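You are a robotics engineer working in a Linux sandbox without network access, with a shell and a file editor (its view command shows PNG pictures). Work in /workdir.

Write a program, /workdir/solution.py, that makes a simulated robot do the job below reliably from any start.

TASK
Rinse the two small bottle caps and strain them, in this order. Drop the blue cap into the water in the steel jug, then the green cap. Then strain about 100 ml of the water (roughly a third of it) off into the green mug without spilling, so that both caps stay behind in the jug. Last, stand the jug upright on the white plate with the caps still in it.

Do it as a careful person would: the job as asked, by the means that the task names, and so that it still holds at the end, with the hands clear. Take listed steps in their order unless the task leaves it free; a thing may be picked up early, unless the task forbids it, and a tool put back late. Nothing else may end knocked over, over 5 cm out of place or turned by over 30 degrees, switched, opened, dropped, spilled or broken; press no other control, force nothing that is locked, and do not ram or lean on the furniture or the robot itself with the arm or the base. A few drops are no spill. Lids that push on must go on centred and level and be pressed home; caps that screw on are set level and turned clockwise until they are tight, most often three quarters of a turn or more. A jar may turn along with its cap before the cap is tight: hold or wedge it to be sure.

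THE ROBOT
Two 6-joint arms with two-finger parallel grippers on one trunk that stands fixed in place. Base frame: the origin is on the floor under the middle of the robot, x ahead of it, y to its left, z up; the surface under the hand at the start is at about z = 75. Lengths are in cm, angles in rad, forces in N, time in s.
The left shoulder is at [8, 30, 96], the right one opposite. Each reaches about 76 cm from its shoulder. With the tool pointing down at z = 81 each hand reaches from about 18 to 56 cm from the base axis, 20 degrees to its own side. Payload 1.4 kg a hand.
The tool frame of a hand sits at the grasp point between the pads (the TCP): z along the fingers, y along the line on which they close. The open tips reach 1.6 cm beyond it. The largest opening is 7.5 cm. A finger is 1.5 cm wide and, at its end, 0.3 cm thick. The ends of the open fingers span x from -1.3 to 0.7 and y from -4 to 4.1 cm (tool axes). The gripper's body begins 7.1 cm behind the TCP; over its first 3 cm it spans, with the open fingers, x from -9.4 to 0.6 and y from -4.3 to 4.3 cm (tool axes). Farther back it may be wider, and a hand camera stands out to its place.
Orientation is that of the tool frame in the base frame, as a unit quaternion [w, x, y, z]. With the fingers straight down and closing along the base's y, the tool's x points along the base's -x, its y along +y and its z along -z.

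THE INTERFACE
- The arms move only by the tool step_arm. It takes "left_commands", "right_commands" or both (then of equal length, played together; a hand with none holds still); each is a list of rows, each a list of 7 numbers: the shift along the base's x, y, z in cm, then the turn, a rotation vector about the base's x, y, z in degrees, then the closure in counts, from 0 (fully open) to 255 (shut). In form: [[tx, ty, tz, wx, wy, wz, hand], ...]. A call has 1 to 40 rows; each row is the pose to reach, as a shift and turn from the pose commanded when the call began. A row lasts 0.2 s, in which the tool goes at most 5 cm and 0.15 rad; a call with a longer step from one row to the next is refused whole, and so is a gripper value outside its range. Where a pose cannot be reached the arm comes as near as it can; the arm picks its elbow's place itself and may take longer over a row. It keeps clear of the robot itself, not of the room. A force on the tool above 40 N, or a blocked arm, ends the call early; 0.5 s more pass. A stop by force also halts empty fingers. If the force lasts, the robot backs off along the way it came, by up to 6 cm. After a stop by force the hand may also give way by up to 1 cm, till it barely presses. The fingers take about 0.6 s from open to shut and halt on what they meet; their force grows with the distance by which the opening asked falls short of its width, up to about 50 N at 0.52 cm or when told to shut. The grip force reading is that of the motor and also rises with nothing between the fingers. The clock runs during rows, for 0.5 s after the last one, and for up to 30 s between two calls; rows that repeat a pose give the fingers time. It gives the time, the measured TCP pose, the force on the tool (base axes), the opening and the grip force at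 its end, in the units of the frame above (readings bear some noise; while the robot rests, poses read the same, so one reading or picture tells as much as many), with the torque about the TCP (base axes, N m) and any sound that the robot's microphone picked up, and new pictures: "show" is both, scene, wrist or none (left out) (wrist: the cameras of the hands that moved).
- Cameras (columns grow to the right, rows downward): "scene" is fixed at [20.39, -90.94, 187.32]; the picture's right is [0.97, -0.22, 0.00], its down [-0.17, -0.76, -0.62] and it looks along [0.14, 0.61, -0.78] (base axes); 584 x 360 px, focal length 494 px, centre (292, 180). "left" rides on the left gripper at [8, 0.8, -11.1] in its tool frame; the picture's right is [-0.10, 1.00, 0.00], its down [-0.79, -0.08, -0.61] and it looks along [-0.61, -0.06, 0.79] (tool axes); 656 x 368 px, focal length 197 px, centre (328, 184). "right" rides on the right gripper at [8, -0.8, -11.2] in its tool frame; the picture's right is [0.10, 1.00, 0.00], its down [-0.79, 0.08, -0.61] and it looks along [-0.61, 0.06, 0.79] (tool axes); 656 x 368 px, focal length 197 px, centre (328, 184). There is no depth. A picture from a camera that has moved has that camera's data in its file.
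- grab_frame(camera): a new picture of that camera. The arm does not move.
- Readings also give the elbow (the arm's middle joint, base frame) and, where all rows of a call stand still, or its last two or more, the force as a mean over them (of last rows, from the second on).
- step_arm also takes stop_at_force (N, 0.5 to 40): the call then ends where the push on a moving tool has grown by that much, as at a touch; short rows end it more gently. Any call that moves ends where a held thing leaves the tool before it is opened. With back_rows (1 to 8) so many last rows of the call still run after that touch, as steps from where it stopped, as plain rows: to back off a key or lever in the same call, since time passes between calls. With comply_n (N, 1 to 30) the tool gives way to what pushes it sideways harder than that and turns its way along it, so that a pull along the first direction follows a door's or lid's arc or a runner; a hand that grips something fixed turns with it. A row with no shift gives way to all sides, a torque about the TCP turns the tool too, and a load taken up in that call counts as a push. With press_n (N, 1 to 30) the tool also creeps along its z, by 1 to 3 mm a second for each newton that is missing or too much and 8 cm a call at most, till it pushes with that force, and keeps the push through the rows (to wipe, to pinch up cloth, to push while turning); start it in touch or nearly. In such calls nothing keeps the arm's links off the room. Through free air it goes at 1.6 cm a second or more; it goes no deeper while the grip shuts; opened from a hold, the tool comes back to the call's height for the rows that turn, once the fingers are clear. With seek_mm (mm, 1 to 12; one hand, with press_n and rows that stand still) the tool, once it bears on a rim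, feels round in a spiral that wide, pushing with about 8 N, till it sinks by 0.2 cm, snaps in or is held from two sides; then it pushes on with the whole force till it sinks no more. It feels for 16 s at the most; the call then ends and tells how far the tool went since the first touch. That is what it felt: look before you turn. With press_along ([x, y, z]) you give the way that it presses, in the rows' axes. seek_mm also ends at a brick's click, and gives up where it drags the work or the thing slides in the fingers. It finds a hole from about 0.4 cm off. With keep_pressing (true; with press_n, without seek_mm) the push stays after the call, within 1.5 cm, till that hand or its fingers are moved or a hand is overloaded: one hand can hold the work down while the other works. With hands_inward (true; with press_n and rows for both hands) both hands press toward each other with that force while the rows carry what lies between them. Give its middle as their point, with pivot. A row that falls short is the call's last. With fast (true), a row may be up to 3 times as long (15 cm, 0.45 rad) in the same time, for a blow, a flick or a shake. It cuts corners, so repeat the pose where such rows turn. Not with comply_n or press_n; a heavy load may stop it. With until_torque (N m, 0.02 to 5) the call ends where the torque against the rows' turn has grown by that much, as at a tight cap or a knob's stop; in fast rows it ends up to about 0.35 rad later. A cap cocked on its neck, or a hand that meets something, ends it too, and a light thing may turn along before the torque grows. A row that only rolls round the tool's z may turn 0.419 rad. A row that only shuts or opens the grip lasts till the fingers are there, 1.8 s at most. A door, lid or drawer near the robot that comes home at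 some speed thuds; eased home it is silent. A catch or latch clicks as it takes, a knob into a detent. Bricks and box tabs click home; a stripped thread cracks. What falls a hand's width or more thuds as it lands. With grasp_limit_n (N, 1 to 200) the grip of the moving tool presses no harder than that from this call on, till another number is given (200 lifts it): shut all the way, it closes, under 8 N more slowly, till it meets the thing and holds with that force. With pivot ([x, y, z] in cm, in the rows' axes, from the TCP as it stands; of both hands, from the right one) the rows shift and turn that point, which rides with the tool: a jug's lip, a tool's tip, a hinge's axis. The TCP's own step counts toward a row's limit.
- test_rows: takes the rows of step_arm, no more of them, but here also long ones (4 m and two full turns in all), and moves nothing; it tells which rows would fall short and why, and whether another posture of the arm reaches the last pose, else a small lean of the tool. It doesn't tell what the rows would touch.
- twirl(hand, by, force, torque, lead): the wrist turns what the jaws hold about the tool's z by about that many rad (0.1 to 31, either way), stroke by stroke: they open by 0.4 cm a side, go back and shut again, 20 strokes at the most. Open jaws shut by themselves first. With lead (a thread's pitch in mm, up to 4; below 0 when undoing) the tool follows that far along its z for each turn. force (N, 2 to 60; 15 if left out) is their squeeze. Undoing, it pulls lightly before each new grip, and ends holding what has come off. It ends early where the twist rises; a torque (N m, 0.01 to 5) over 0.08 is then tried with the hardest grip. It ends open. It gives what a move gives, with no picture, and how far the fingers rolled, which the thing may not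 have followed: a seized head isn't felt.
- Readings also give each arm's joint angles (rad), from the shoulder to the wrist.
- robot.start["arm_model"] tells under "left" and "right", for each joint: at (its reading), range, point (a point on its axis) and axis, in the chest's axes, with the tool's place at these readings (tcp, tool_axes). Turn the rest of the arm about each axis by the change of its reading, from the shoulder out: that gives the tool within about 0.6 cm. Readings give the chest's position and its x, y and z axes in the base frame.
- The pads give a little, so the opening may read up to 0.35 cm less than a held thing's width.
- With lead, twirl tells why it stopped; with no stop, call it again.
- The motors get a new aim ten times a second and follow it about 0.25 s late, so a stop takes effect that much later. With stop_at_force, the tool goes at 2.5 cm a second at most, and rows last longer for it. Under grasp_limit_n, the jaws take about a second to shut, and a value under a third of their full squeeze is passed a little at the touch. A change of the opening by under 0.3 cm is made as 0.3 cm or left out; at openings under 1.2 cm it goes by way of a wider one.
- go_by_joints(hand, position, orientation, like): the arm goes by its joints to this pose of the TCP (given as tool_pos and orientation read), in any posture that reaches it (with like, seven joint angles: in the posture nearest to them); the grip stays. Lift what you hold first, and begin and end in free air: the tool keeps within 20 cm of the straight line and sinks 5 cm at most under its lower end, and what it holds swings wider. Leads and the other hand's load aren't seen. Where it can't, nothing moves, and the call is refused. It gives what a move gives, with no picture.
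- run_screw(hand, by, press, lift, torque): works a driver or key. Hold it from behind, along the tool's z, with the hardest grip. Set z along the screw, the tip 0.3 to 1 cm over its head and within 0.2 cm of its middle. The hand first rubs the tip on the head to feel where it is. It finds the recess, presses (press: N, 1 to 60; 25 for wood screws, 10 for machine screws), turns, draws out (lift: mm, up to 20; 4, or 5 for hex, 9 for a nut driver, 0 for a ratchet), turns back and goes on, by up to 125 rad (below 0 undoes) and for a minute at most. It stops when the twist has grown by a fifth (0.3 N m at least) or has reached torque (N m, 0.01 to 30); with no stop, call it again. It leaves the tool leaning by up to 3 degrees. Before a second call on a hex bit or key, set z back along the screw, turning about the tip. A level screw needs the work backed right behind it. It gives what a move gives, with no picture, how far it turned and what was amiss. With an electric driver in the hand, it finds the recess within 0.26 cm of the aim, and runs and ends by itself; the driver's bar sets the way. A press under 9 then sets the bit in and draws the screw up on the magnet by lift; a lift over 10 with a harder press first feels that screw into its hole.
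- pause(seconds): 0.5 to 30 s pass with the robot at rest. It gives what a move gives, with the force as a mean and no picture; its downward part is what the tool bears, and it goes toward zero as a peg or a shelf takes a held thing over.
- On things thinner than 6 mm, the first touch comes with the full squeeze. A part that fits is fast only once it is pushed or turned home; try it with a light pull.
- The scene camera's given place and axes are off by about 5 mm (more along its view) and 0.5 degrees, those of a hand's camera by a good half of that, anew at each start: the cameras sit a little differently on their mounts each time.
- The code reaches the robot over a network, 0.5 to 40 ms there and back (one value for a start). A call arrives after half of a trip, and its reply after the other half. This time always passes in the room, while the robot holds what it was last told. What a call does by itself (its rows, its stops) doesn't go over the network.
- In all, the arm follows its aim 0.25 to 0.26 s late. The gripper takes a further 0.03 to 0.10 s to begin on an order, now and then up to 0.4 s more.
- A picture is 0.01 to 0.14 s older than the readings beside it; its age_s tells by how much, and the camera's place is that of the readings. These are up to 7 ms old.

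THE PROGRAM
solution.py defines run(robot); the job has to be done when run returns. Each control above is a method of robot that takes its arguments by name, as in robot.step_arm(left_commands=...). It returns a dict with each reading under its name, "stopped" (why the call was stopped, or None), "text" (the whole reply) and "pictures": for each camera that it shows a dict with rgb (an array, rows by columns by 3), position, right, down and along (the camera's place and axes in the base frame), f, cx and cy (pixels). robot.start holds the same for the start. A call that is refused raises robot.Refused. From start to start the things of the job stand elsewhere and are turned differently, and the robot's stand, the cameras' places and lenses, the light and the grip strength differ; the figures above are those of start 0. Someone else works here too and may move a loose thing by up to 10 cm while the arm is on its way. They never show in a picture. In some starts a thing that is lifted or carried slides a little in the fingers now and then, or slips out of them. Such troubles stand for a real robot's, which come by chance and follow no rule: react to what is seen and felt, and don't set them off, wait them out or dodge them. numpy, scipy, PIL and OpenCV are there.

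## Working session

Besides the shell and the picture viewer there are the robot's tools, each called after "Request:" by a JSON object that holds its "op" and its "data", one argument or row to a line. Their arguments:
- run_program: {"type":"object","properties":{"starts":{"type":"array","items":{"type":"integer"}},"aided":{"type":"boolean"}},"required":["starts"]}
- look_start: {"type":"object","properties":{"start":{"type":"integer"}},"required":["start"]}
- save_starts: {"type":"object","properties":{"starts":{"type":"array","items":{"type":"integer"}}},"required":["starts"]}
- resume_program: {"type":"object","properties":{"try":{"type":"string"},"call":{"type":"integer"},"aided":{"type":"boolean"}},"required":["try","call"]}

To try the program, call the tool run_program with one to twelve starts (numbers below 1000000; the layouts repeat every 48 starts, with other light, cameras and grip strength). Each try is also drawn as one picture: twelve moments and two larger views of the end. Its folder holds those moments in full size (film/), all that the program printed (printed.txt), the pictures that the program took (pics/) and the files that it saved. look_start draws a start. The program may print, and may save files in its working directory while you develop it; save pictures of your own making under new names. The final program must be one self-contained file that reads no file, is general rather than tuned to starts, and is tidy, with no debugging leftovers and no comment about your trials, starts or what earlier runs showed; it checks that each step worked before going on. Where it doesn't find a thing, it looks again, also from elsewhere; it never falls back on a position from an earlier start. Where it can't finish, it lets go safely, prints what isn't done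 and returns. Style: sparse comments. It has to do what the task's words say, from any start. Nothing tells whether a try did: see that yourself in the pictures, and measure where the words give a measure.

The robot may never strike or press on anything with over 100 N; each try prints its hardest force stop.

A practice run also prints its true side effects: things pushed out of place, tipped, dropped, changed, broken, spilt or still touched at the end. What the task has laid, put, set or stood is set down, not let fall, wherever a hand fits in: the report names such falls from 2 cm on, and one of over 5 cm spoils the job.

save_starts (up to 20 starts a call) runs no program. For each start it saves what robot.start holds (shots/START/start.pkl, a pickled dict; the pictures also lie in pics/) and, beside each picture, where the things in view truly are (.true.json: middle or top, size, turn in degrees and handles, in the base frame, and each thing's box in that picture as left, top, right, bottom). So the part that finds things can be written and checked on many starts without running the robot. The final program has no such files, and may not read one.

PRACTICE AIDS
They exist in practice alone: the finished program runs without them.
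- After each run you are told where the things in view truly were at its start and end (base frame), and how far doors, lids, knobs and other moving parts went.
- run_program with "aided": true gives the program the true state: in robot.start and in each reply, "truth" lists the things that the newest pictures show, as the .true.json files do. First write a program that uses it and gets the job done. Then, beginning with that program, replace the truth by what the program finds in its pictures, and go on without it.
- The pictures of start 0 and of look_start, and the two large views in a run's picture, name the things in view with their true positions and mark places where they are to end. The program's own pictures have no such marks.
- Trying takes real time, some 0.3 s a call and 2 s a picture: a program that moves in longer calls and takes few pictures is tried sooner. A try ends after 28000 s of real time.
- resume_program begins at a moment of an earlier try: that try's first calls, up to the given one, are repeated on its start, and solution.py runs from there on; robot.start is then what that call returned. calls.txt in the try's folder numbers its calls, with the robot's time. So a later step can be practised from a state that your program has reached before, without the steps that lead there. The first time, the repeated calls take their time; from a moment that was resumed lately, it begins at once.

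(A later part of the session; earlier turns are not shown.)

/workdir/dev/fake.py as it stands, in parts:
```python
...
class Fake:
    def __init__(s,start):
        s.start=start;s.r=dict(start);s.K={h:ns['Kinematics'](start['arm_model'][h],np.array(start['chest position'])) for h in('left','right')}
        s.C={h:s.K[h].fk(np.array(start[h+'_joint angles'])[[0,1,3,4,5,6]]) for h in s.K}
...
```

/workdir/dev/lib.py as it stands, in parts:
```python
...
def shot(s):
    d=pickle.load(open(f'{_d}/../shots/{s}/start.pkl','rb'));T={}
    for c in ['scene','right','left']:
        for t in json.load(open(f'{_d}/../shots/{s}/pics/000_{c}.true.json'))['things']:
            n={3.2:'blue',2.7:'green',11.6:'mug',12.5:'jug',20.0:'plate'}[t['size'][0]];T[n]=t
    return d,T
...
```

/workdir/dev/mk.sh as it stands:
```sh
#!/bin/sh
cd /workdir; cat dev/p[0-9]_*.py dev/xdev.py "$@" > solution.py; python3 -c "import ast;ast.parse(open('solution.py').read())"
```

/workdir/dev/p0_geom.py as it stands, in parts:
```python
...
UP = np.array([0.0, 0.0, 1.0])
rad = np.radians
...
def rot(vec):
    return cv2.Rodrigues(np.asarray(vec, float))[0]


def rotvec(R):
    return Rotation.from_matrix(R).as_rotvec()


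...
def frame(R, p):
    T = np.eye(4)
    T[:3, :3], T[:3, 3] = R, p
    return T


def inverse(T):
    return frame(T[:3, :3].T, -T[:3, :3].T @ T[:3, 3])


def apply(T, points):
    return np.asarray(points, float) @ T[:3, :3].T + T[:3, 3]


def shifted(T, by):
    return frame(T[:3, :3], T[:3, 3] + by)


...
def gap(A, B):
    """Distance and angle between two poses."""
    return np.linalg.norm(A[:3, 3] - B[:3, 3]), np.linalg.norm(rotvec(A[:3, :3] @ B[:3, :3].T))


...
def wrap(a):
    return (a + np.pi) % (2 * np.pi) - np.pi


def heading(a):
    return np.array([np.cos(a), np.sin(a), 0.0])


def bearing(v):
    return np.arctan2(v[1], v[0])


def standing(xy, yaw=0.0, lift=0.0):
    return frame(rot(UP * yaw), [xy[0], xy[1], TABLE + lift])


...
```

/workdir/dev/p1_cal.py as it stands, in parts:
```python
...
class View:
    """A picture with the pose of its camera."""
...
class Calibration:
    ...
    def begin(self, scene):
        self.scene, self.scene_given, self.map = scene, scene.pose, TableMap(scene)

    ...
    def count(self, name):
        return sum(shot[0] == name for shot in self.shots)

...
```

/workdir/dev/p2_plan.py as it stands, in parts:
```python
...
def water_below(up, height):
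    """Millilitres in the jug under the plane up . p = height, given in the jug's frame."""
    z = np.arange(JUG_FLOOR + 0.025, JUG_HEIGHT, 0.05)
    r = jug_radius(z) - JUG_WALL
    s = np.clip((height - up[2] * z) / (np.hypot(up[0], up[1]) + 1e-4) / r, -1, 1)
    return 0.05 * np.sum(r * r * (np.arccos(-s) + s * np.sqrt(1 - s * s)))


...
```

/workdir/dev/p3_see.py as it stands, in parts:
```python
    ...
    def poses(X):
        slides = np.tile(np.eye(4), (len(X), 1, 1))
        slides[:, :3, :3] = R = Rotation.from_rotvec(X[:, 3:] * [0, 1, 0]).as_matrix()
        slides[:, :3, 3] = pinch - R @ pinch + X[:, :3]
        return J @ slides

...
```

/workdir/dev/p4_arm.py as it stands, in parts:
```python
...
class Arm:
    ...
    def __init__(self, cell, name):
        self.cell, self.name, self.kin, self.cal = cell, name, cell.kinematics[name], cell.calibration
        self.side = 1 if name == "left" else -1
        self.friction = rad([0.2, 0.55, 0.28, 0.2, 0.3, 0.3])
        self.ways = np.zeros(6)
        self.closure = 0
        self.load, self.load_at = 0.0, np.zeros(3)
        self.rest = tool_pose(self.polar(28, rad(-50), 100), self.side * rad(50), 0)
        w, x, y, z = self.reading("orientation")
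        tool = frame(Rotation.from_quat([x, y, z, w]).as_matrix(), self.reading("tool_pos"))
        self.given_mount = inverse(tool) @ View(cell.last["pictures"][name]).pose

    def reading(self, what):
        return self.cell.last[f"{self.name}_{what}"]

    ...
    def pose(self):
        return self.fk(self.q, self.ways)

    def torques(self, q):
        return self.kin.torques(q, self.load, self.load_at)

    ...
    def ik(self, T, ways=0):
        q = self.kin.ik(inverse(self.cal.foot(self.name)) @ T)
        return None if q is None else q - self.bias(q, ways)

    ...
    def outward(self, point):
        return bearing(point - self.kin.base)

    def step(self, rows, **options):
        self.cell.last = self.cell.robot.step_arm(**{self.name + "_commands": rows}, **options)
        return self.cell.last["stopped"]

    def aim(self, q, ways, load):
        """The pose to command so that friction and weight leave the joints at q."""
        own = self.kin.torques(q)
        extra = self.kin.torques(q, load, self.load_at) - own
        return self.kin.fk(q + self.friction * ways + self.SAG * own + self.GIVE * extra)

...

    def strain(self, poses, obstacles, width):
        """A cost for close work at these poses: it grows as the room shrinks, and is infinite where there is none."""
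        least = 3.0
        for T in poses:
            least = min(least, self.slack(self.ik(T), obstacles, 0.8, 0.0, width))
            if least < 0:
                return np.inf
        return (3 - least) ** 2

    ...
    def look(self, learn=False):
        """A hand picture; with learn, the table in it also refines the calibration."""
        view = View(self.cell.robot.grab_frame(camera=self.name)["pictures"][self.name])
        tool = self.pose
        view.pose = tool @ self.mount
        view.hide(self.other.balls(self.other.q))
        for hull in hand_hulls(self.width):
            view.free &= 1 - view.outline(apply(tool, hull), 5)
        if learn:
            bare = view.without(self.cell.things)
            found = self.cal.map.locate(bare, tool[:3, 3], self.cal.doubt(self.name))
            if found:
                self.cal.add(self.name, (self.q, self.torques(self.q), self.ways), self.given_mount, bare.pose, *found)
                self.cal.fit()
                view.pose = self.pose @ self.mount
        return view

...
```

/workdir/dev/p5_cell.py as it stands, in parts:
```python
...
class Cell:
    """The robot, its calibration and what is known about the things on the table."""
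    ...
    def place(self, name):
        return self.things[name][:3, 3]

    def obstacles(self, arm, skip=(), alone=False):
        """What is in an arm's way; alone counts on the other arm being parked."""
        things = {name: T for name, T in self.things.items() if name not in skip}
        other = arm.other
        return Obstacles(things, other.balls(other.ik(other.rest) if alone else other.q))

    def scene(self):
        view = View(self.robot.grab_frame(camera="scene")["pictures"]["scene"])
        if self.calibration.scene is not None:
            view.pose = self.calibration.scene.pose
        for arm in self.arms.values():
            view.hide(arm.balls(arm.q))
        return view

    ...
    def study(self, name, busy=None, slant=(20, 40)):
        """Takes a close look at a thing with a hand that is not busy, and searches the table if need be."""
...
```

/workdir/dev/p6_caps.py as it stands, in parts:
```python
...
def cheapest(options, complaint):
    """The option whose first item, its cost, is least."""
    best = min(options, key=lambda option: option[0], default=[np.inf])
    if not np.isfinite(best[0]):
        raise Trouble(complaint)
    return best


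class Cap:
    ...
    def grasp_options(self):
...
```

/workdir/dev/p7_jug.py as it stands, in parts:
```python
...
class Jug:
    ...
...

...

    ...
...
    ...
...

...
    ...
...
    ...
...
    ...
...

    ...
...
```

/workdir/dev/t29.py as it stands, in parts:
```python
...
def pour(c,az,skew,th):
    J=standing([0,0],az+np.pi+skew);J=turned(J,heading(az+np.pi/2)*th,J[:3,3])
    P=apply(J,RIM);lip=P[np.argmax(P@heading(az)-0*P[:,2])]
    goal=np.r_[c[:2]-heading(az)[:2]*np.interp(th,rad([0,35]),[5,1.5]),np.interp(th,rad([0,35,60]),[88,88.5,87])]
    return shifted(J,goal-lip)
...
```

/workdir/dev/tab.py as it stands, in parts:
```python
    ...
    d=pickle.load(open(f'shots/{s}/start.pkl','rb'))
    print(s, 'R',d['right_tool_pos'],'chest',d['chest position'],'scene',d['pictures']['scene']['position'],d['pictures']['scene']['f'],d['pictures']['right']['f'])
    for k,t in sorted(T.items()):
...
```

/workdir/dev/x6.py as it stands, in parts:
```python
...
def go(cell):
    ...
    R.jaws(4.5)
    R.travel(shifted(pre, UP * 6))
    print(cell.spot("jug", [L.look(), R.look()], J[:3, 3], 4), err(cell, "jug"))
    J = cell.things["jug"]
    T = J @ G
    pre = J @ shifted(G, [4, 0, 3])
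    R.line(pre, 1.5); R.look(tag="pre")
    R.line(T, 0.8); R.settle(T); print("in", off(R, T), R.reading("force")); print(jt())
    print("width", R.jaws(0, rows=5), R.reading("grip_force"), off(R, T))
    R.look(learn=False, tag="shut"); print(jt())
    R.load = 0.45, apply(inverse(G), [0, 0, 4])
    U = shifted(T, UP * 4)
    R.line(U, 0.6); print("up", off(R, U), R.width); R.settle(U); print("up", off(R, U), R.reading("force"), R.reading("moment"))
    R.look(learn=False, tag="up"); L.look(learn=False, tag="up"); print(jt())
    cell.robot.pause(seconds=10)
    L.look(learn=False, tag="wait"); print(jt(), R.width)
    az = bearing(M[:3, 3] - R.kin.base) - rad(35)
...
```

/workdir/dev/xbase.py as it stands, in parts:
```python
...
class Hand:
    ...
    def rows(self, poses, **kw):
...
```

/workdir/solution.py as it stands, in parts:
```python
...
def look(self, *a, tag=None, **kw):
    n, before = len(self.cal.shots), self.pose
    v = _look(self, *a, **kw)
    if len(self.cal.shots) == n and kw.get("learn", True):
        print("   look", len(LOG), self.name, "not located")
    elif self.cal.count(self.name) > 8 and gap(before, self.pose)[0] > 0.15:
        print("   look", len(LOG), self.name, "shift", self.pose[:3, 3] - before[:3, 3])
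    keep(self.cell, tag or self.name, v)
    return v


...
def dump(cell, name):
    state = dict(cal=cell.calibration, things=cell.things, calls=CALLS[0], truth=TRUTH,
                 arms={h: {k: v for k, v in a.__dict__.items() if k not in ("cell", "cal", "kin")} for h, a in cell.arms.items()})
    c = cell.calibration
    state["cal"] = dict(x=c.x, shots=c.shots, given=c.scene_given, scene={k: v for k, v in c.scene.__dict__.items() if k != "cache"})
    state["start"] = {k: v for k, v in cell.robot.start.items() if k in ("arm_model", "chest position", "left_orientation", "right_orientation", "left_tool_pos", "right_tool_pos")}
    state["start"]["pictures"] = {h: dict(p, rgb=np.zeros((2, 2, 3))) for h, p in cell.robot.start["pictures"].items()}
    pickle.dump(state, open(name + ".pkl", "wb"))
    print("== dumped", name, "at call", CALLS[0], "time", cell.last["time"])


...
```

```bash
            effort = min(cost for cost, _ in self.drop_options(arm)) + arm.distance(centre) / 10
            obstacles = self.cell.obstacles(arm, (self.name,), alone=True)
            for lean in rad([0, 15, 30, 45]):
                for turn in rad(np.arange(-120, 121, 15)):
                    T = tips_at(centre + UP * (0.25 + 0.75 * np.sin(lean)), arm.outward(centre) + turn, lean)
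                    way = [shifted(T, UP * z) for z in (0.2, 4, 8, 13)]
                    yield effort + 5 * lean + abs(turn) + arm.strain(way, obstacles, self.OPENING), arm, T

    def pick(self):
        cell, name = self.cell, self.name
        _, arm, T = cheapest(self.grasp_options(), f"no room to grasp the {name} cap")
        self.arm = arm
        planned = cell.place(name)
        arm.other.park()
        arm.jaws(self.OPENING)
        arm.travel(shifted(T, UP * 13))
        for height in (3.0, 0.0):
            view = arm.look(learn=True)
            crowded = [cell.moved(other, [view]) for other in ("jug", "mug") if height]
            if not cell.spot(name, [view]) or np.linalg.norm(cell.place(name) - planned) > 1.5 or any(crowded):
                raise Trouble(f"things around the {name} cap are not where they were")
            self.picked_at = shifted(T, cell.place(name) - planned)
            arm.line(shifted(self.picked_at, UP * height), 1.0 + height / 2)
        arm.settle(self.picked_at)
        arm.jaws(0, self.FORCE)
        if abs(arm.width - self.diameter) > 0.5:
            arm.jaws(self.OPENING)
            raise Trouble(f"missed the {name} cap")
        arm.line(shifted(self.picked_at, UP * 13), 2.0)

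    def drop(self):
        cell, arm = self.cell, self.arm
        _, T = cheapest(self.drop_options(arm), "the jug is out of reach")
        planned = cell.place("jug")
        arm.travel(shifted(T, UP * 6))
        for height in (1.8, 0.0):
            views = [arm.look()]
            if not (cell.spot("jug", views) or cell.spot("jug", views + [cell.scene()])):
                cell.study("jug", busy=arm)
                arm.other.park()
            if np.linalg.norm(cell.place("jug") - planned) > 1.5:
                raise Trouble("the jug is not where it was")
            goal = shifted(T, cell.place("jug") - planned + UP * height)
            arm.line(goal, 1.2)
            arm.settle(goal, 0.25)
        if not self.held():
            raise Trouble(f"lost the {self.name} cap")
        arm.jaws(arm.width + 1.0)
        arm.line(shifted(arm.pose, UP * 7))
        arm.jaws(7.5)

    def in_jug(self):
        cell = self.cell
        for slant in ((0, 7), (5, 14)):
            view = cell.study("jug", slant=slant)
            if shows_inside(view, cell.things["jug"], self.name) > 1.5:
                return True
        return False

    def rinse(self):
        cell, name = self.cell, self.name
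        for _ in range(7):
            dropped = False
            try:
                if not self.held():
                    if not cell.spot(name, [cell.glance()], anywhere=True) or self.arm:
                        cell.study(name)
                    self.pick()
                self.drop()
                dropped = True
            except Trouble as trouble:
                print(f"trying again: {trouble}")
                self.back_off()
            if self.held():
                cell.glance(skip=[name])
            elif self.in_jug() or dropped and not self.on_table():
                cell.things.pop(name, None)
                return
        raise Trouble(f"cannot get the {name} cap into the jug")

    def on_table(self):
        try:
            self.cell.study(self.name)
        except Trouble:
            return False
        return True

    def back_off(self):
        arm = self.arm
        if arm is not None:
            height = arm.pose[2, 3] - TABLE
            if height < 16:
                arm.line(shifted(arm.pose, UP * min(16 - height, 13)))
            if not self.held():
                arm.jaws(7.5)

    def let_go(self):
        if self.held():
            self.arm.travel(shifted(self.picked_at, UP * 13))
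            self.arm.line(shifted(self.picked_at, UP * 0.2), 1.5)
            self.arm.jaws(self.OPENING)
        self.back_off()
E
cat > dev/p7_jug.py <<'E'


# ---------------------------------------------------------------- the jug

# The tool's pose and the way back from it in the jug's frame, the opening to come in with and the range that it reads
# when shut, and a cost.
Grip = namedtuple("Grip", "pose back opening widths cost")
# Only a pinch on the handle's edges can pour. A pinch on the rim turns the jug when its handle cannot be reached.
HANDLE_GRIPS = [Grip(tool_pose([x, 0, z], np.pi, rad(lean)), np.array([4, 0, 3]), 4.5, (0.9, 1.8), cost)
                for lean, x, z, cost in ((65, 6.2, 5.9, 0), (55, 6.5, 4.8, 1.5), (75, 6.0, 7.9, 1.5))]
RIM_GRIPS = [Grip(tips_at(heading(at) * (JUG_MOUTH - 0.1) + heading(at + along) * (1.5 * lean - 0.5) + UP * 8.4,
                          at + along, lean), UP * 4.5, 2.4, (0.1, 1.6), 3 + 8 * abs(lean - 0.25))
             for at in rad([-110, -85, -60, 60, 85, 110]) for along in rad([-90, 90]) for lean in rad([5, 20, 35])]

Pour = namedtuple("Pour", "azimuth skew rise")


def pour_pose(mug, pour, tilt):
    """The jug tilted toward the azimuth, its spout turned aside by skew; the lip nears the mug as it tilts."""
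    toward = heading(pour.azimuth)
    J = frame(rot(np.cross(UP, toward) * tilt) @ rot(UP * (pour.azimuth + np.pi + pour.skew)), np.zeros(3))
    lip = apply(J, JUG_RIM[np.argmax(JUG_RIM @ heading(np.pi - pour.skew))])
    short = np.interp(tilt, rad([0, 15, 38]), [7.5 + 2 * pour.rise, 6 + 2 * pour.rise, 1.3])
    height = np.interp(tilt, rad([0, 38, 62]), [14.5, 13.8 + pour.rise, 12.2 + pour.rise / 2])
    return shifted(J, mug - toward * short + UP * height - lip)


class Jug:
    LIFT = 3.5
    WANTED, LEAST = 100.0, 86.0

    def __init__(self, cell):
        self.cell = cell
        self.arm = self.grip = self.in_hand = None
        self.water = 300.0

    # ------------------------------------------------------------ choosing grips

    def skin_room(self, J, obstacles):
        return obstacles.room(np.column_stack([apply(J, JUG_SKIN), np.full(len(JUG_SKIN), 0.5)]))

    def grip_cost(self, arm, grip, J, obstacles):
        T = J @ grip.pose
        back = shifted(T, J[:3, :3] @ grip.back)
        return arm.strain([T, back, shifted(T, UP * self.LIFT), shifted(back, UP * 5)], obstacles, grip.opening)

    def pour_options(self, arm, tool):
        mug = self.cell.place("mug")
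        obstacles = self.cell.obstacles(arm, ("jug",), alone=True)
        for skew in rad([0, 12, -12, 24, -24, 34, -34]):
            for azimuth in arm.outward(mug) + rad(np.arange(-100, 101, 10)):
                for rise in (0.0, 1.5):
                    pour = Pour(azimuth, skew, rise)
                    poses = [pour_pose(mug, pour, tilt) for tilt in rad([67, 0, 15, 27, 38, 52])]
                    cost = arm.strain([J @ tool for J in poses], obstacles, 1.5)
                    if np.isinf(cost):
                        break
                    if min(self.skin_room(J, obstacles) for J in poses) > 0.7:
                        yield cost + 15 * abs(skew) + rise, pour
                        break

    def plate_options(self, arm, tool):
        plate = self.cell.place("plate")
        obstacles = self.cell.obstacles(arm, ("jug", "plate"), alone=True)
        grip = HANDLE_GRIPS[0]._replace(pose=tool)
        for short in (0.0, 1.5):
            for turn in rad(np.arange(-75, 76, 15)):
                out = arm.outward(plate)
                J = standing(plate - heading(out) * short, out + np.pi + turn, PLATE_FLOOR)
                if self.skin_room(J, obstacles) > 1:
                    yield self.grip_cost(arm, grip, J, obstacles) + abs(turn) + 4 * short, J

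    def resting_places(self):
        """Free spots on the table with every heading of the jug."""
        obstacles = self.cell.obstacles(self.cell.arms["left"], ("jug",), alone=True)
        poses = (standing((x, y), yaw) for x, y, yaw in
                 grid(np.arange(32, 61, 4), np.arange(-24, 29, 4), rad(np.arange(0, 360, 20))))
        return [J for J in poses if self.skin_room(J, obstacles) > 3]

    def plan(self, options):
        """The first grip on the way to one for which there are options, and where it has to leave the jug, if at all."""
        cell, J = self.cell, self.cell.things["jug"]
        obstacles = {arm: cell.obstacles(arm, ("jug",), alone=True) for arm in cell.arms.values()}

        def use(arm, tool):
            return min((cost for cost, _ in options(arm, tool)), default=np.inf)

        goals = [(grip.cost + use(arm, grip.pose), arm, grip) for arm in obstacles for grip in HANDLE_GRIPS]
        goals = sorted((goal for goal in goals if np.isfinite(goal[0])), key=lambda goal: goal[0])[:3]
        if self.arm:
            starts = [(0.0, self.arm, self.grip)]
            plans = [(use(self.arm, self.in_hand), self.arm, self.grip, None)] * (self.grip.opening > 4)
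        else:
            starts = [(grip.cost + self.grip_cost(arm, grip, J, obstacles[arm]), arm, grip)
                      for arm in obstacles for grip in HANDLE_GRIPS + RIM_GRIPS]
            starts = sorted((start for start in starts if np.isfinite(start[0])), key=lambda start: start[0])[:8]
            plans = [(cost + self.grip_cost(arm, grip, J, obstacles[arm]), arm, grip, None)
                     for cost, arm, grip in goals]
        least = min((plan[0] for plan in plans), default=np.inf)
        regrip = 4.0
        if goals and starts and least > starts[0][0] + goals[0][0] + regrip:
            for P in sorted(self.resting_places(), key=lambda P: gap(P, J) @ np.array([1, 6])):
                way = regrip + gap(P, J) @ np.array([1, 6]) / 15
                if starts[0][0] + goals[0][0] + way > least:
                    break
                onward = min(cost + self.grip_cost(arm, grip, P, obstacles[arm]) for cost, arm, grip in goals)
                for cost, arm, grip in starts:
                    if cost + way + onward < least:
                        cost += way + onward + self.grip_cost(arm, grip, P, obstacles[arm])
                        plans.append((cost, arm, grip, P))
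                        least = min(least, cost)
        return cheapest(plans, "no way to hold the jug for this")[1:]

    # ------------------------------------------------------------ handling

    @property
    def kg(self):
        return JUG_KG + self.water / 1000

    def held(self):
        return self.arm is not None and self.grip.widths[0] < self.arm.width < self.grip.widths[1]

    def update(self):
        if not self.held():
            raise Trouble("the jug is not in the fingers")
        self.cell.things["jug"] = self.arm.pose @ inverse(self.in_hand)

    def take(self, arm, grip):
        cell = self.cell
        J = cell.things["jug"]
        T = J @ grip.pose
        back = shifted(T, J[:3, :3] @ grip.back)
        arm.other.park()
        arm.jaws(grip.opening)
        arm.travel(shifted(back, UP * 5))
        arm.line(back, 1.5)
        arm.settle(back, 0.3)
        moved = cell.moved("jug", [cell.scene() if grip.opening > 4 else arm.look()])
        if moved is None:
            cell.study("jug", busy=arm)
            arm.other.park()
            moved = gap(J, cell.things["jug"]) @ np.array([1, 4]) > 1.2
        if moved:
            arm.line(shifted(back, UP * 5))
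            raise Trouble("the jug is not where it was")
        arm.line(T, 0.8)
        arm.settle(T, 0.2)
        self.arm, self.grip, self.in_hand = arm, grip, grip.pose
        if gap(arm.pose, T)[0] > 0.8:
            self.release()
            raise Trouble("something is in the way of the hand")
        arm.jaws(0)
        self.update()
        arm.load_at = apply(inverse(grip.pose), [0, 0, 4])
        arm.through([shifted(T, UP * z) for z in np.linspace(0, 0.8, 8)], load=self.kg)
        arm.line(shifted(T, UP * self.LIFT), 0.7)
        arm.settle(shifted(T, UP * self.LIFT), 0.3)
        self.update()

    def carry(self, goal):
        """Takes the jug, upright and low, to a pose above the table."""
        arm = self.arm
        obstacles = self.cell.obstacles(arm, ("jug",))
        weights = np.array([50, 1, 1, 12])

        def coordinates(J):
            out = arm.outward(J[:3, 3])
            return np.array([out, arm.distance(J[:3, 3]), J[2, 3] - TABLE, bearing(J[:3, 0]) - out])

        def pose(x):
            return standing(arm.kin.base + heading(x[0]) * x[1], x[0] + x[3], x[2])

        def slack(x):
            room = self.skin_room(pose(x), obstacles) - 0.7
            return room if room < -1 else min(room, arm.slack(arm.ik(pose(x) @ self.in_hand), obstacles, 1.2, 1.0))

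        self.update()
        start, end = coordinates(self.cell.things["jug"]), coordinates(goal)
        facing = bearing(self.in_hand[:3, 1]) - np.pi / 2
        start[3], end[3] = wrap(start[3] + facing) - facing, wrap(end[3] + facing) - facing

        def detour(dice):
            via = start + (end - start) * dice.uniform() + dice.normal(size=4) * [0.2, 8, 0, 0.4]
            return np.r_[via[:2], dice.choice([self.LIFT, self.LIFT, 8, 12]), via[3]]

        corners = route(start, end, weights, slack, detour)
        if not corners:
            raise Trouble("no free path for the jug")
        arm.through([pose(x) @ self.in_hand for a, b in zip(corners, corners[1:])
                     for x in np.linspace(a, b, int(np.linalg.norm((b - a) * weights) / 1.3) + 2)[1:]])
        arm.settle(goal @ self.in_hand, 0.3)
        self.update()

    def set_down(self, J):
        arm, T = self.arm, J @ self.in_hand
        arm.line(shifted(T, UP * 0.8), 0.7)
        arm.settle(shifted(T, UP * 0.8), 0.25)
        arm.line(T, 0.25)
        arm.through([T] * 8, load=0.0)
        self.cell.things["jug"] = J
        self.release()

    def release(self):
        arm, grip = self.arm, self.grip
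        self.arm, arm.load = None, 0.0
        arm.jaws(grip.opening)
        T = arm.pose
        back = shifted(T, (T @ inverse(grip.pose))[:3, :3] @ grip.back)
        arm.through(between(T, back, 1.0, 0.1) + between(back, shifted(back, UP * 5), 2.0, 0.1))
        arm.jaws(7.5)

    def hold_for(self, options):
        """Gets the jug into a grip for which there are options, by way of the table if need be."""
        for _ in range(4):
            if not self.arm:
                self.measure(self.cell.study("jug", slant=(24, 36)))
            self.cell.glance(skip=["jug"])
            arm, grip, rest = self.plan(options)
            if not self.arm:
                self.take(arm, grip)
            if rest is None:
                return
            self.carry(shifted(rest, UP * self.LIFT))
            if self.skin_room(rest, self.cell.obstacles(arm, ("jug",))) > 1:
                self.set_down(rest)
        raise Trouble("no grip on the jug will do")

    # ------------------------------------------------------------ water

    def measure(self, view):
        level, plain = water_level(view, self.cell.things["jug"])
        if plain > 0.25:
            self.water = water_below(UP, level)
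        return plain > 0.25

    def inspect(self):
        """Has the free hand look at the held jug, to see how it hangs and how much is in it. Gives that picture."""
        cell, arm = self.cell, self.arm
        cell.visits = []
        for _ in range(4):
            view = cell.peek(arm.other, cell.place("jug") + UP * 9, 19.0, (22, 36))
            if view is None:
                arm.other.park()
                self.carry(shifted(self.nearer(arm.other), UP * self.LIFT))
                continue
            J, score = find_held([view], cell.things["jug"], self.in_hand[:3, 3])
            if score > cell.SURE["jug"]:
                self.in_hand, cell.things["jug"] = inverse(J) @ arm.pose, J
                if self.measure(view):
                    return view
        raise Trouble("cannot see the water in the jug")

    def nearer(self, arm):
        """A resting place within the holder's reach, some way toward an arm."""
        J, obstacles = self.cell.things["jug"], self.cell.obstacles(self.arm, ("jug",), alone=True)
        aim = max(arm.distance(J[:3, 3]) - 12, 42)
        places = sorted(self.resting_places(),
                        key=lambda P: gap(P, J) @ np.array([1, 10]) + 3 * abs(arm.distance(P[:3, 3]) - aim))
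        for P in places:
            if self.grip_cost(self.arm, self.grip, P, obstacles) < 4:
                return P
        raise Trouble("no free place for the jug")

    def tip(self, pour, keep):
        """Tilts the jug over the mug till it can hold no more than keep, and rights it again."""
        arm, mug = self.arm, self.cell.place("mug")
        tilts = rad(np.arange(72, 20, -1))
        holds = [water_kept(pour_pose(mug, pour, tilt)) for tilt in tilts]
        dry, last = np.interp([self.water + 45, keep], holds, tilts)

        def sweep(a, b, step):
            poses = [pour_pose(mug, pour, tilt) @ self.in_hand for tilt in np.linspace(a, b, int(abs(b - a) / step) + 2)]
            arm.through(poses[1:])
            return poses[-1]

        arm.settle(sweep(0, dry, rad(2.2)), 0.15)
        self.update()
        if self.cell.moved("mug", [self.cell.scene()]):
            sweep(dry, 0, rad(2.2))
            raise Trouble("the mug is not where it was")
        sweep(dry, last - rad(2), rad(0.7))
        arm.settle(sweep(last - rad(2), last, rad(0.7)), 0.12)
        self.cell.last = self.cell.robot.pause(seconds=2.5)
        sweep(last, last - rad(12), rad(1.5))
        arm.settle(sweep(last - rad(12), 0, rad(2.2)), 0.3)
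        self.update()

    def strain(self):
        cell = self.cell
        self.hold_for(self.pour_options)
        arm, full, excess = self.arm, None, 0.0
        for _ in range(5):
            _, pour = cheapest(self.pour_options(arm, self.in_hand), "the mug is out of reach")
            mug = cell.place("mug")
            self.carry(pour_pose(mug, pour, 0))
            views = [cell.scene()]
            if full is None:
                views.append(self.inspect())
                full = self.water
            if cell.moved("mug", views) is None:
                cell.study("mug", busy=arm)
            arm.other.park()
            if np.linalg.norm(cell.place("mug") - mug) > 1:
                continue
            self.carry(pour_pose(mug, pour, 0))
            keep = full - self.WANTED + 3
            self.tip(pour, keep - excess)
            self.inspect()
            arm.other.park()
            print(f"about {full - self.water:.0f} ml poured")
            if full - self.water > self.LEAST:
                return
            excess += self.water - keep
        raise Trouble("too little water came out")

    def serve(self):
        cell = self.cell
        for _ in range(4):
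            self.hold_for(self.plate_options)
            _, J = cheapest(self.plate_options(self.arm, self.in_hand), "the plate is out of reach")
            views = [cell.scene()]
            if cell.moved("plate", views):
                continue
            self.carry(shifted(J, UP * self.LIFT))
            if not cell.moved("plate", [cell.scene()]):
                self.set_down(J)
                return
        raise Trouble("the plate does not stay in place")
E
cat > dev/p8_run.py <<'E'


def run(robot):
    pass
E
```

```text
(no output)
```

```bash
cd /workdir; sed -i 's/arm\.strain(/arm.effort(/g; s/def strain(self, poses/def effort(self, poses/' dev/p4_arm.py dev/p6_caps.py dev/p7_jug.py
sed -i 's/effort = min(cost for cost, _ in self.drop_options/onward = min(cost for cost, _ in self.drop_options/; s/yield effort + 5/yield onward + 5/' dev/p6_caps.py
cat > dev/xdev.py <<'E'


import pickle, time
LOG, TRUTH, MOVES, CALLS, SEEN = [], {}, [], [0], {}
np.set_printoptions(precision=2, suppress=True, linewidth=190)
T0 = time.time()
NOW = [0.0]
_print = print


def print(*a):
    _print("%3d %5.0fs %4.0fr" % (CALLS[0], NOW[0], time.time() - T0), *a)


def _note(reply):
    NOW[0] = reply.get("time", NOW[0])
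    for t in reply.get("truth", []):
        n = {3.2: 'blue', 2.7: 'green', 11.6: 'mug', 12.5: 'jug', 20.0: 'plate'}.get(t['size'][0], t["name"])
        if n in TRUTH and n in ("mug", "plate") and np.linalg.norm(np.subtract(t["centre"], TRUTH[n]["centre"])) > 0.3:
            print("   TRUTH", n, "went", TRUTH[n]["centre"], "->", t["centre"])
        TRUTH[n], SEEN[n] = t, CALLS[0]
    return reply


def tpose(n):
    t = TRUTH[n]
    c = np.array(t["centre"]) - heading(rad(t["yaw"])) * (1.85 if n in ("jug", "mug") else 0)
    return standing(c, rad(t["yaw"]))


def err(P, n):
    if n not in TRUTH:
        return ""
    T = tpose(n)
    return np.r_[P[:2, 3] - T[:2, 3], np.degrees(wrap(bearing(P[:3, 0]) - bearing(T[:3, 0]))) * (n in ("jug", "mug"))]


def jt(J=None):
    if "jug" not in TRUTH:
        return "" if J is None else "J %s tilt %.1f" % (J[:3, 3], np.degrees(np.arccos(J[2, 2])))
    t = TRUTH["jug"]
    s = "true %s yaw %s tilt %s (call %d)" % (t["centre"], t["yaw"], t["tilt"], SEEN.get("jug", -1))
    if J is not None:
        s += " | believed %s yaw %.0f tilt %.1f" % (apply(J, [1.85, 0, 5.5]), np.degrees(bearing(J[:3, 0])), np.degrees(np.arccos(min(1, J[2, 2]))))
    return s


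def keep(cell, tag, v):
    v.index = len(LOG)
    LOG.append(dict(tag=tag, jpg=cv2.imencode(".jpg", v.rgb.astype(np.uint8), [cv2.IMWRITE_JPEG_QUALITY, 98, cv2.IMWRITE_JPEG_SAMPLING_FACTOR, cv2.IMWRITE_JPEG_SAMPLING_FACTOR_444])[1], pose=v.pose, f=v.f, centre=v.centre, free=np.packbits(v.free), time=cell.last["time"], truth=dict(TRUTH),
                    things=dict(cell.things), tools={h: a.pose for h, a in cell.arms.items()}, widths={h: a.width for h, a in cell.arms.items()}, calls=CALLS[0], notes=[]))


class Spy:
    def __init__(self, robot):
        self._r = robot

    def __getattr__(self, k):
        a = getattr(self._r, k)
        if k in ("step_arm", "grab_frame", "pause"):
            def call(**kw):
                CALLS[0] += 1
                r = _note(a(**kw))
                if k != "grab_frame" and (r.get("sound") or r.get("stopped")):
                    print("   [", r.get("sound"), r.get("stopped"), "]")
                return r
            return call
        return a


def wrapped(cls, name):
    def deco(f):
        inner = getattr(cls, name)
        setattr(cls, name, lambda self, *a, **kw: f(inner, self, *a, **kw))
    return deco


@wrapped(Arm, "look")
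def _(inner, self, learn=False):
    n, before = len(self.cal.shots), self.pose
    v = inner(self, learn)
    if len(self.cal.shots) == n and learn:
        print("   look", len(LOG), self.name, "not located")
    elif self.cal.count(self.name) > 8 and gap(before, self.pose)[0] > 0.15:
        print("   look", len(LOG), self.name, "shift", self.pose[:3, 3] - before[:3, 3])
    keep(self.cell, self.name, v)
    return v


@wrapped(Cell, "scene")
def _(inner, self):
    v = inner(self)
    keep(self, "scene", v)
    return v


@wrapped(Arm, "step")
def _(inner, self, rows, **kw):
    if not hasattr(self, "cmd"):
        self.cmd = self.aim(self.q, self.ways, 0.0)
    r = inner(self, rows, **kw)
    x = np.array(rows[-1])
    self.cmd = frame(rot(rad(x[3:6])) @ self.cmd[:3, :3], self.cmd[:3, 3] + x[:3])
    MOVES.append(dict(arm=self.name, cmd=self.kin.ik(self.cmd), q=self.q, ways=self.ways, load=self.load, own=self.kin.torques(self.q), all=self.torques(self.q), call=CALLS[0], force=self.reading("force"), width=self.width))
    return r


@wrapped(Arm, "through")
def _(inner, self, poses, load=None):
    inner(self, poses, load)
    d, a = gap(self.pose, poses[-1])
    if d > 0.6 or a > rad(1.5):
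        print("   off", self.name, self.pose[:3, 3] - poses[-1][:3, 3], "%.1f deg" % np.degrees(a), "load %.2f" % self.load)


@wrapped(Arm, "jaws")
def _(inner, self, width, force=200):
    inner(self, width, force)
    if width == 0:
        print("   shut", self.name, self.width, self.reading("grip_force"))


_find, _held, _level, _inside = find, find_held, water_level, shows_inside


def note(views, *what):
    for v in views:
        if hasattr(v, "index"):
            LOG[v.index]["notes"].append(what)
    return [getattr(v, "index", -1) for v in views]


def find(views, name, *a, **kw):
    T, s = _find(views, name, *a, **kw)
    i = note(views, name, T, s)
    if LOG[i[0]]["tag"] != "scene" or s < Cell.SURE[name] + 0.1 or len(i) > 1 or len(LOG) < 3:
        print("   find", i, name, "%.2f" % s, T[:2, 3], err(T, name))
    return T, s


def find_held(views, J, pinch):
    T, s = _held(views, J, pinch)
    D = inverse(J) @ T
    print("   held", note(views, "held", T, s, J, pinch), "%.2f" % s, "slid", apply(D, pinch) - pinch, np.degrees(rotvec(D[:3, :3]))[1].round(1), jt(T))
    return T, s


def water_level(view, J):
    h, s = _level(view, J)
    print("   level", note([view], "level", J, h, s), "%.2f plain %.2f -> %.0f ml" % (h, s, water_below(UP, h)))
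    return h, s


def shows_inside(view, J, name):
    a = _inside(view, J, name)
    print("   inside", note([view], "inside", J, name, a), name, "%.1f" % a, TRUTH.get(name, {}).get("centre", ""))
    return a


def gname(grip):
    T = grip.pose
    return "%s lean %.0f at %.0f" % ("handle" if grip.opening > 4 else "rim", np.degrees(np.arccos(-T[2, 2])), np.degrees(bearing(T[:3, 3])))


@wrapped(Jug, "plan")
def _(inner, self, options):
    t = time.time()
    arm, grip, rest = inner(self, options)
    print("plan", options.__name__, arm.name, gname(grip), None if rest is None else (rest[:2, 3], round(np.degrees(bearing(rest[:3, 0])))), "%.1fs" % (time.time() - t))
    return arm, grip, rest


@wrapped(Jug, "tip")
def _(inner, self, pour, keep):
    print("tip az %.0f skew %.0f rise %.1f water %.0f keep %.0f" % (np.degrees(wrap(pour.azimuth - self.arm.outward(self.cell.place("mug")))), np.degrees(pour.skew), pour.rise, self.water, keep))
    inner(self, pour, keep)


def dump(cell, name, **more):
    c = cell.calibration
    state = dict(things=cell.things, calls=CALLS[0], truth=TRUTH, **more,
                 arms={h: {k: v for k, v in a.__dict__.items() if k not in ("cell", "cal", "kin")} for h, a in cell.arms.items()})
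    state["cal"] = dict(x=c.x, shots=c.shots, given=c.scene_given, scene={k: v for k, v in c.scene.__dict__.items() if k != "cache"})
    state["start"] = {k: v for k, v in cell.robot.start.items() if k in ("arm_model", "chest position", "left_orientation", "right_orientation", "left_tool_pos", "right_tool_pos")}
    state["start"]["pictures"] = {h: dict(p, rgb=np.zeros((2, 2, 3))) for h, p in cell.robot.start["pictures"].items()}
    pickle.dump(state, open(name + ".pkl", "wb"))
    print("== dumped", name, "at call", CALLS[0])


def restore(robot, path):
    state = pickle.load(open(path, "rb"))
    now = robot.start
    robot = Spy(robot)
    robot.start = state["start"]
    cell = Cell(robot)
    cell.last = now
    c, s = cell.calibration, state["cal"]
    v = View.__new__(View)
    v.__dict__.update(s["scene"], cache={})
    c.begin(v)
    c.x, c.shots, c.scene_given = s["x"], s["shots"], s["given"]
    cell.things = state["things"]
    TRUTH.update(state["truth"])
    CALLS[0] = state["calls"]
    for h, a in cell.arms.items():
        a.__dict__.update(state["arms"][h])
        a.load = a.load or 0.0
    return cell


def save():
    pickle.dump((LOG, MOVES), open("log.pkl", "wb"))
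E
cat > dev/x7.py <<'E'


def run(robot):
    cell = restore(robot, "/workdir/runs/007_start6/s1.pkl")
    try:
        go(cell)
    finally:
        save()


def check(jug, tag):
    jug.cell.scene()
    print(tag, jt(jug.cell.things["jug"]), jug.arm and jug.arm.width)


def go(cell):
    L, R = cell.arms["left"], cell.arms["right"]
    jug = Jug(cell)
    cell.study("mug")
    jug.measure(cell.study("jug", slant=(24, 36)))
    def best(arm, grips):
        return cheapest(((jug.grip_cost(arm, g, cell.things["jug"], cell.obstacles(arm, ("jug",), alone=True)), g) for g in grips), "none")[1]
    def lean(g):
        return round(np.degrees(np.arccos(-g.pose[2, 2])))
    steps = [(L, [g for g in RIM_GRIPS if lean(g) == 20], (46, 12), -110), (R, [g for g in RIM_GRIPS if lean(g) == 35], (50, 4), -150),
             (R, HANDLE_GRIPS[2:], (56, 10), 180), (L, HANDLE_GRIPS[1:2], (48, 6), 175), (L, [g for g in RIM_GRIPS if lean(g) == 5], (46, 6), -150)]
    for arm, grips, xy, yaw in steps:
        g = best(arm, grips)
        print("----", arm.name, gname(g))
        jug.take(arm, g)
        arm.look()
        check(jug, "lifted")
        P = standing(xy, rad(yaw))
        jug.carry(shifted(P, UP * jug.LIFT))
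        check(jug, "carried")
        jug.set_down(P)
        check(jug, "down")
        jug.measure(cell.study("jug", slant=(24, 36)))
    dump(cell, "s2")
    jug.strain()
    check(jug, "poured")
    jug.serve()
    check(jug, "served")
    cell.study("mug", slant=(22, 32))
E
sed -i 's/^    def grab_frame(s,camera):.*/&\n    Refused=RuntimeError/' dev/fake.py
dev/mk.sh dev/x7.py; cat > dev/plan_test.py <<'E'
import sys;sys.path.insert(0,'dev')
from lib import *
import types
def tp(T,n):
    t=T[n];c=np.array(t['centre'])-heading(rad(t['yaw']))*(1.85 if n in('jug','mug') else 0);return standing(c,rad(t['yaw']))
def gname(grip):
    T = grip.pose
    return "%s%.0f@%.0f" % ("H" if grip.opening > 4 else "R", np.degrees(np.arccos(-T[2, 2])), np.degrees(bearing(T[:3, 3])))
def mk(s):
    d,T=shot(s);cell=Cell(types.SimpleNamespace(start=d));cell.things={n:tp(T,n) for n in T};return cell
def story(cell):
    out=[]
    for n in('blue','green'):
        c,a,T=cheapest(Cap(cell,n).grasp_options(),n);out.append('%s %s%.0f c%.0f'%(n[0],a.name[0],np.degrees(np.arccos(-T[2,2])),c));del cell.things[n]
    jug=Jug(cell)
    for opt in(jug.pour_options,jug.plate_options):
        for _ in range(3):
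            a,g,rest=jug.plan(opt);out.append(a.name[0]+gname(g))
            if rest is None:
                jug.arm,jug.grip,jug.in_hand=a,g,g.pose;break
            cell.things['jug']=rest;jug.arm=None;out.append('->%s %.0f'%(rest[:2,3],np.degrees(bearing(rest[:3,0]))))
        c,p=cheapest(opt(a,g.pose),'x')
        if isinstance(p,Pour):
            out.append('POUR az%.0f sk%.0f r%.1f c%.1f |'%(np.degrees(p.azimuth-a.outward(cell.place('mug'))),np.degrees(p.skew),p.rise,c));cell.things['jug']=pour_pose(cell.place('mug'),p,0)
        else: out.append('PLATE c%.1f'%c)
    return out
if __name__=='__main__':
  for s in eval(sys.argv[1]):
    t=time.time()
    try: print(s,*story(mk(s)),'%.0fs'%(time.time()-t),flush=True)
    except Trouble as e: print(s,'TROUBLE',e,flush=True)
E
timeout 560 python3 dev/plan_test.py "range(0,18)" > /tmp/a.txt & timeout 560 python3 dev/plan_test.py "range(18,36)" > /tmp/b.txt; wait; cat /tmp/a.txt /tmp/b.txt
```

```text
0 b r0 c4 g r0 c3 rR20@-101 ->[ 40. -20.] -120 rH65@0 POUR az-40 sk0 r1.5 c1.5 | rH65@0 PLATE c0.0 4s
1 b r0 c5 g r0 c3 rH65@0 POUR az40 sk0 r1.5 c2.2 | rH65@0 PLATE c0.0 2s
2 b l0 c5 g l0 c5 lR20@-69 ->[52. 16.] -120 rH75@0 POUR az-60 sk12 r1.5 c4.6 | rH75@0 ->[52.  4.] 160 lH65@0 PLATE c0.0 5s
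3 b l0 c7 g r0 c8 rR35@-101 ->[56.  0.] -120 rH65@0 POUR az-70 sk12 r1.5 c5.1 | rH65@0 ->[52. -8.] 140 lH65@0 PLATE c0.0 4s
4 b r0 c6 g r0 c4 rR20@-69 ->[ 40. -12.] -100 rH65@0 POUR az-40 sk0 r1.5 c1.5 | rH65@0 PLATE c0.0 4s
5 b l0 c5 g r0 c4 rR20@-76 ->[44. -8.] 160 rH55@0 POUR az-50 sk0 r1.5 c1.7 | rH55@0 PLATE c0.0 4s
6 b l0 c5 g l0 c6 rH65@0 POUR az20 sk0 r1.5 c2.6 | rH65@0 ->[52.  0.] -160 lH65@0 PLATE c0.0 3s
7 b l0 c6 g r0 c4 rR20@69 ->[ 48. -16.] 140 rH75@0 POUR az-40 sk0 r1.5 c1.5 | rH75@0 PLATE c0.0 5s
8 b l0 c5 g l0 c3 lR20@-101 ->[44. 24.] -140 lH65@0 POUR az-50 sk12 r1.5 c4.6 | lH65@0 PLATE c0.0 5s
9 b l0 c4 g r45 c11 lR20@-101 ->[40. 16.] -120 rH65@0 POUR az30 sk0 r1.5 c1.5 | rH65@0 PLATE c0.1 5s
10 b l0 c4 g l0 c4 lR20@-101 ->[40. 12.] -120 rH65@0 POUR az30 sk0 r1.5 c1.5 | rH65@0 ->[48.  8.] -140 lH65@0 PLATE c0.0 5s
11 b l0 c5 g r0 c5 lR20@-119 ->[44.  4.] -80 rH65@0 POUR az70 sk-34 r1.5 c10.4 | rH65@0 PLATE c0.0 2s
12 b l0 c5 g l0 c6 lR20@-69 ->[48. 12.] -120 rH75@0 POUR az30 sk0 r1.5 c1.5 | rH75@0 ->[ 44. -24.] 140 lH65@0 PLATE c0.0 5s
13 b l0 c6 g r0 c7 lH65@0 ->[52.  0.] 160 rH75@0 POUR az-60 sk12 r1.5 c4.6 | rH75@0 ->[52.  0.] 160 lH65@0 PLATE c0.0 5s
14 b l0 c3 g l0 c5 lR20@-119 ->[44. 12.] -100 rH65@0 POUR az60 sk-12 r1.5 c4.6 | rH65@0 ->[52.  0.] -160 lH65@0 PLATE c0.2 5s
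15 b l0 c4 g l0 c5 rH65@0 POUR az30 sk0 r1.5 c1.5 | rH65@0 ->[52. -4.] 160 lH65@0 PLATE c0.0 3s
16 b l0 c6 g r0 c7 lR20@-119 ->[44.  4.] -100 rH65@0 POUR az-70 sk12 r1.5 c4.6 | rH65@0 ->[52.  0.] 160 lH65@0 PLATE c0.0 5s
17 b l0 c3 g l0 c4 lH55@0 ->[48. 12.] 180 rH65@0 POUR az50 sk-12 r1.5 c4.6 | rH65@0 ->[ 52. -16.] 180 lH65@0 PLATE c0.0 6s
18 b l0 c7 g r0 c4 rR20@-101 ->[44.  0.] -120 rH65@0 POUR az20 sk0 r1.5 c2.9 | rH65@0 PLATE c0.0 4s
19 b l0 c5 g r0 c4 lR20@-94 ->[44.  0.] -120 rH75@0 POUR az30 sk0 r1.5 c1.5 | rH75@0 ->[ 44. -24.] 140 lH65@0 PLATE c0.0 5s
20 b r45 c12 g r0 c7 rH65@0 POUR az-80 sk34 r1.5 c10.4 | rH65@0 ->[ 60. -12.] 140 lH65@0 PLATE c0.0 2s
21 b l0 c5 g r0 c4 rR20@-76 ->[ 44. -12.] 140 rH65@0 POUR az40 sk0 r1.5 c1.5 | rH65@0 ->[ 52. -12.] 180 lH65@0 PLATE c0.0 5s
22 b l0 c7 g r0 c7 rH75@0 POUR az30 sk0 r1.5 c2.1 | rH75@0 ->[ 56. -12.] 180 lH65@0 PLATE c0.0 3s
23 b l0 c6 g l0 c5 rH65@0 POUR az-70 sk12 r1.5 c4.6 | rH65@0 ->[48.  0.] 180 lH65@0 PLATE c0.0 3s
24 b l0 c4 g l0 c6 rH55@0 POUR az-70 sk12 r1.5 c4.6 | rH55@0 ->[52.  4.] 160 lH65@0 PLATE c0.0 4s
25 b l0 c5 g r0 c5 rR20@69 ->[48. -8.] 140 rH65@0 POUR az40 sk0 r1.5 c1.5 | rH65@0 PLATE c0.0 4s
26 b l0 c5 g r0 c6 lR20@-119 ->[44.  8.] -100 rH75@0 POUR az30 sk0 r1.5 c1.5 | rH75@0 PLATE c0.0 5s
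27 b l0 c4 g l0 c5 lR20@-69 ->[48.  8.] -120 rH75@0 POUR az30 sk0 r1.5 c2.6 | rH75@0 ->[ 44. -24.] 140 lH65@0 PLATE c0.0 5s
28 b l0 c6 g r0 c6 rR20@69 ->[48. -8.] 140 rH65@0 POUR az-60 sk12 r1.5 c4.6 | rH65@0 ->[48. -8.] 140 lH65@0 PLATE c0.0 8s
29 b r0 c6 g r15 c4 rH65@0 POUR az-40 sk0 r1.5 c1.5 | rH65@0 PLATE c0.0 3s
30 b l30 c10 g r15 c8 lH65@0 ->[60. -4.] 160 rH65@0 POUR az-70 sk24 r1.5 c7.8 | rH65@0 ->[ 60. -12.] 140 lH65@0 PLATE c0.0 3s
31 b r0 c6 g r0 c4 lH65@0 ->[ 48. -16.] 140 rH75@0 POUR az-40 sk0 r1.5 c1.5 | rH75@0 PLATE c0.0 5s
32 b l0 c7 g r15 c6 rH65@0 POUR az40 sk0 r1.5 c1.5 | rH65@0 PLATE c0.5 3s
33 b r15 c6 g r0 c4 rR20@-101 ->[44. -4.] -120 rH65@0 POUR az40 sk0 r1.5 c2.8 | rH65@0 PLATE c0.0 3s
34 b l0 c6 g r0 c7 rR20@-69 ->[40.  0.] -80 rH75@0 POUR az-40 sk0 r1.5 c1.5 | rH75@0 ->[ 44. -20.] 140 lH65@0 PLATE c0.0 6s
35 b l0 c4 g l0 c5 lH65@0 ->[52.  8.] 160 rH65@0 POUR az30 sk0 r1.5 c1.7 | rH65@0 ->[ 44. -24.] 140 lH65@0 PLATE c0.0 5s
```

```bash
cd /workdir; python3 - <<'E'
import sys;sys.path.insert(0,'dev')
from plan_test import *
cell=mk(6);jug=Jug(cell);a=cell.arms['right'];del cell.things['blue'],cell.things['green']
o=cell.obstacles(a,('jug',),True);m=cell.place('mug')
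for rise in(0,1.5):
    print([ (t,round(jug.skin_room(pour_pose(m,Pour(a.outward(m)-0.6,0,rise),rad(t)),o),1)) for t in range(0,70,5)])
E
```

```text
[(0, np.float64(3.1)), (5, np.float64(3.6)), (10, np.float64(3.5)), (15, np.float64(3.4)), (20, np.float64(2.8)), (25, np.float64(2.2)), (30, np.float64(1.5)), (35, np.float64(0.9)), (40, np.float64(0.7)), (45, np.float64(1.0)), (50, np.float64(1.2)), (55, np.float64(1.4)), (60, np.float64(1.4)), (65, np.float64(1.5))]
[(0, np.float64(6.1)), (5, np.float64(6.6)), (10, np.float64(6.5)), (15, np.float64(6.4)), (20, np.float64(5.2)), (25, np.float64(4.0)), (30, np.float64(2.9)), (35, np.float64(2.1)), (40, np.float64(1.7)), (45, np.float64(1.9)), (50, np.float64(1.9)), (55, np.float64(2.0)), (60, np.float64(2.1)), (65, np.float64(2.3))]
```

```bash
cd /workdir; sed -i 's/\[14.5, 13.8 + pour.rise, 12.2 + pour.rise \/ 2\]/[14.5, 14.3 + pour.rise, 12.3 + pour.rise \/ 2]/' dev/p7_jug.py; dev/mk.sh dev/x7.py; python3 -m pyflakes solution.py 2>&1 | head
```

```text
python3.13: No module named pyflakes
```

Request:
{"op": "resume_program", "data": {
  "try": "007_start6",
  "call": 40,
  "aided": true
}}

```text
start 6: the program crashed; ended at 358 s after 131 calls; force stops 0; side effects: none; picture: runs/011_start6/film.png
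truly, at the start (base frame, cm): lid middle [37.0, 19.1, 75.6], turned -90.0 degrees; steel milk jug middle [42.5, 4.1, 80.5], turned -153.0 degrees; lid middle [31.0, -1.9, 75.5], turned -90.0 degrees; mug middle [50.0, -16.6, 79.7], turned -89.0 degrees; side plate middle [58.4, 37.9, 76.0], turned -142.0 degrees
truly, at the end (base frame, cm): lid middle [37.0, 19.1, 75.6], turned -90.0 degrees; steel milk jug middle [47.8, 5.8, 80.5], turned 176.0 degrees; lid middle [31.0, -1.9, 75.5], turned -90.0 degrees; mug middle [50.0, -16.6, 79.7], turned -89.0 degrees; side plate middle [58.4, 37.9, 76.0], turned -142.0 degrees
19] jug 0.79 [55.52 11.41] [-0.7   0.06 -0.41]
140   305s  326r    level [19] 5.50 plain 0.45 -> 254 ml
140   305s  326r ---- left handle lean 55 at 0
148   322s  351r    shut left 1.49 53.4
149   325s  355r    off left [-0.61  0.25 -1.11] 2.0 deg load 0.43
150   327s  357r    off left [-2.45  1.05 -3.11] 7.5 deg load 0.43
151   329s  360r    off left [-2.27  1.09 -2.96] 7.4 deg load 0.43
152   330s  362r    off left [ 0.1  -0.05 -0.8 ] 1.2 deg load 0.43
153   332s  364r    off left [ 0.07 -0.01 -0.71] 1.0 deg load 0.43
155   332s  365r lifted true [54.8, 11.4, 82.0] yaw 168.0 tilt 18 (call 155) | believed [53.78 11.75 83.22] yaw 169 tilt 1.0 1.47
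156   334s  369r    off left [0.91 0.51 0.82] 5.6 deg load 0.43
157   335s  371r    off left [0.49 0.13 0.87] 3.3 deg load 0.43
158   336s  373r    off left [ 0.29 -0.09  0.88] 1.9 deg load 0.43
159   338s  374r    off left [0.32 0.04 0.79] 1.8 deg load 0.43
160   338s  375r carried true [47.6, 6.0, 82.7] yaw 175.0 tilt 30 (call 160) | believed [46.46  6.29 84.9 ] yaw 176 tilt 1.5 1.47
161   340s  377r    off left [ 1.19 -0.85  2.87] 5.4 deg load 0.43
162   341s  383r    off left [-0.63 -0.44 -0.69] 2.5 deg load 0.43
163   342s  384r    off left [-0.53 -0.37 -0.62] 2.4 deg load 0.43
164   344s  386r    off left [-0.45 -0.04 -0.59] 1.7 deg load 0.43
166   347s  391r    off left [ 1.15 -0.22  0.59] 3.1 deg load 0.00
168   351s  396r    off left [ 0.75 -0.15  1.22] 3.0 deg load 0.00
170   352s  399r down true [47.8, 5.8, 80.5] yaw 176.0 tilt 0 (call 170) | believed [46.16  6.16 80.5 ] yaw 175 tilt 0.0 None
172   358s  409r    find [25] jug 0.78 [48.95  5.91] [-0.69  0.24  0.29]
172   358s  410r    level [25] 5.95 plain 0.41 -> 273 ml
Traceback (most recent call last):
  File "solution.py", line 1762, in run
    go(cell)
    ~~^^^^^^
  File "solution.py", line 1784, in go
    g = best(arm, grips)
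  File "solution.py", line 1778, in best
    return cheapest(((jug.grip_cost(arm, g, cell.things["jug"], cell.obstacles(arm, ("jug",), alone=True)), g) for g in grips), "none")[1]
           ~~~~~~~~^^^^^^^^^^^^^^^^^^^^^^^^^^^^^^^^^^^^^^^^^^^^^^^^^^^^^^^^^^^^^^^^^^^^^^^^^^^^^^^^^^^^^^^^^^^^^^^^^^^^^^^^^^^^^^^^^^^^
  File "solution.py", line 1085, in cheapest
    raise Trouble(complaint)
<run_path>.Trouble: none
```

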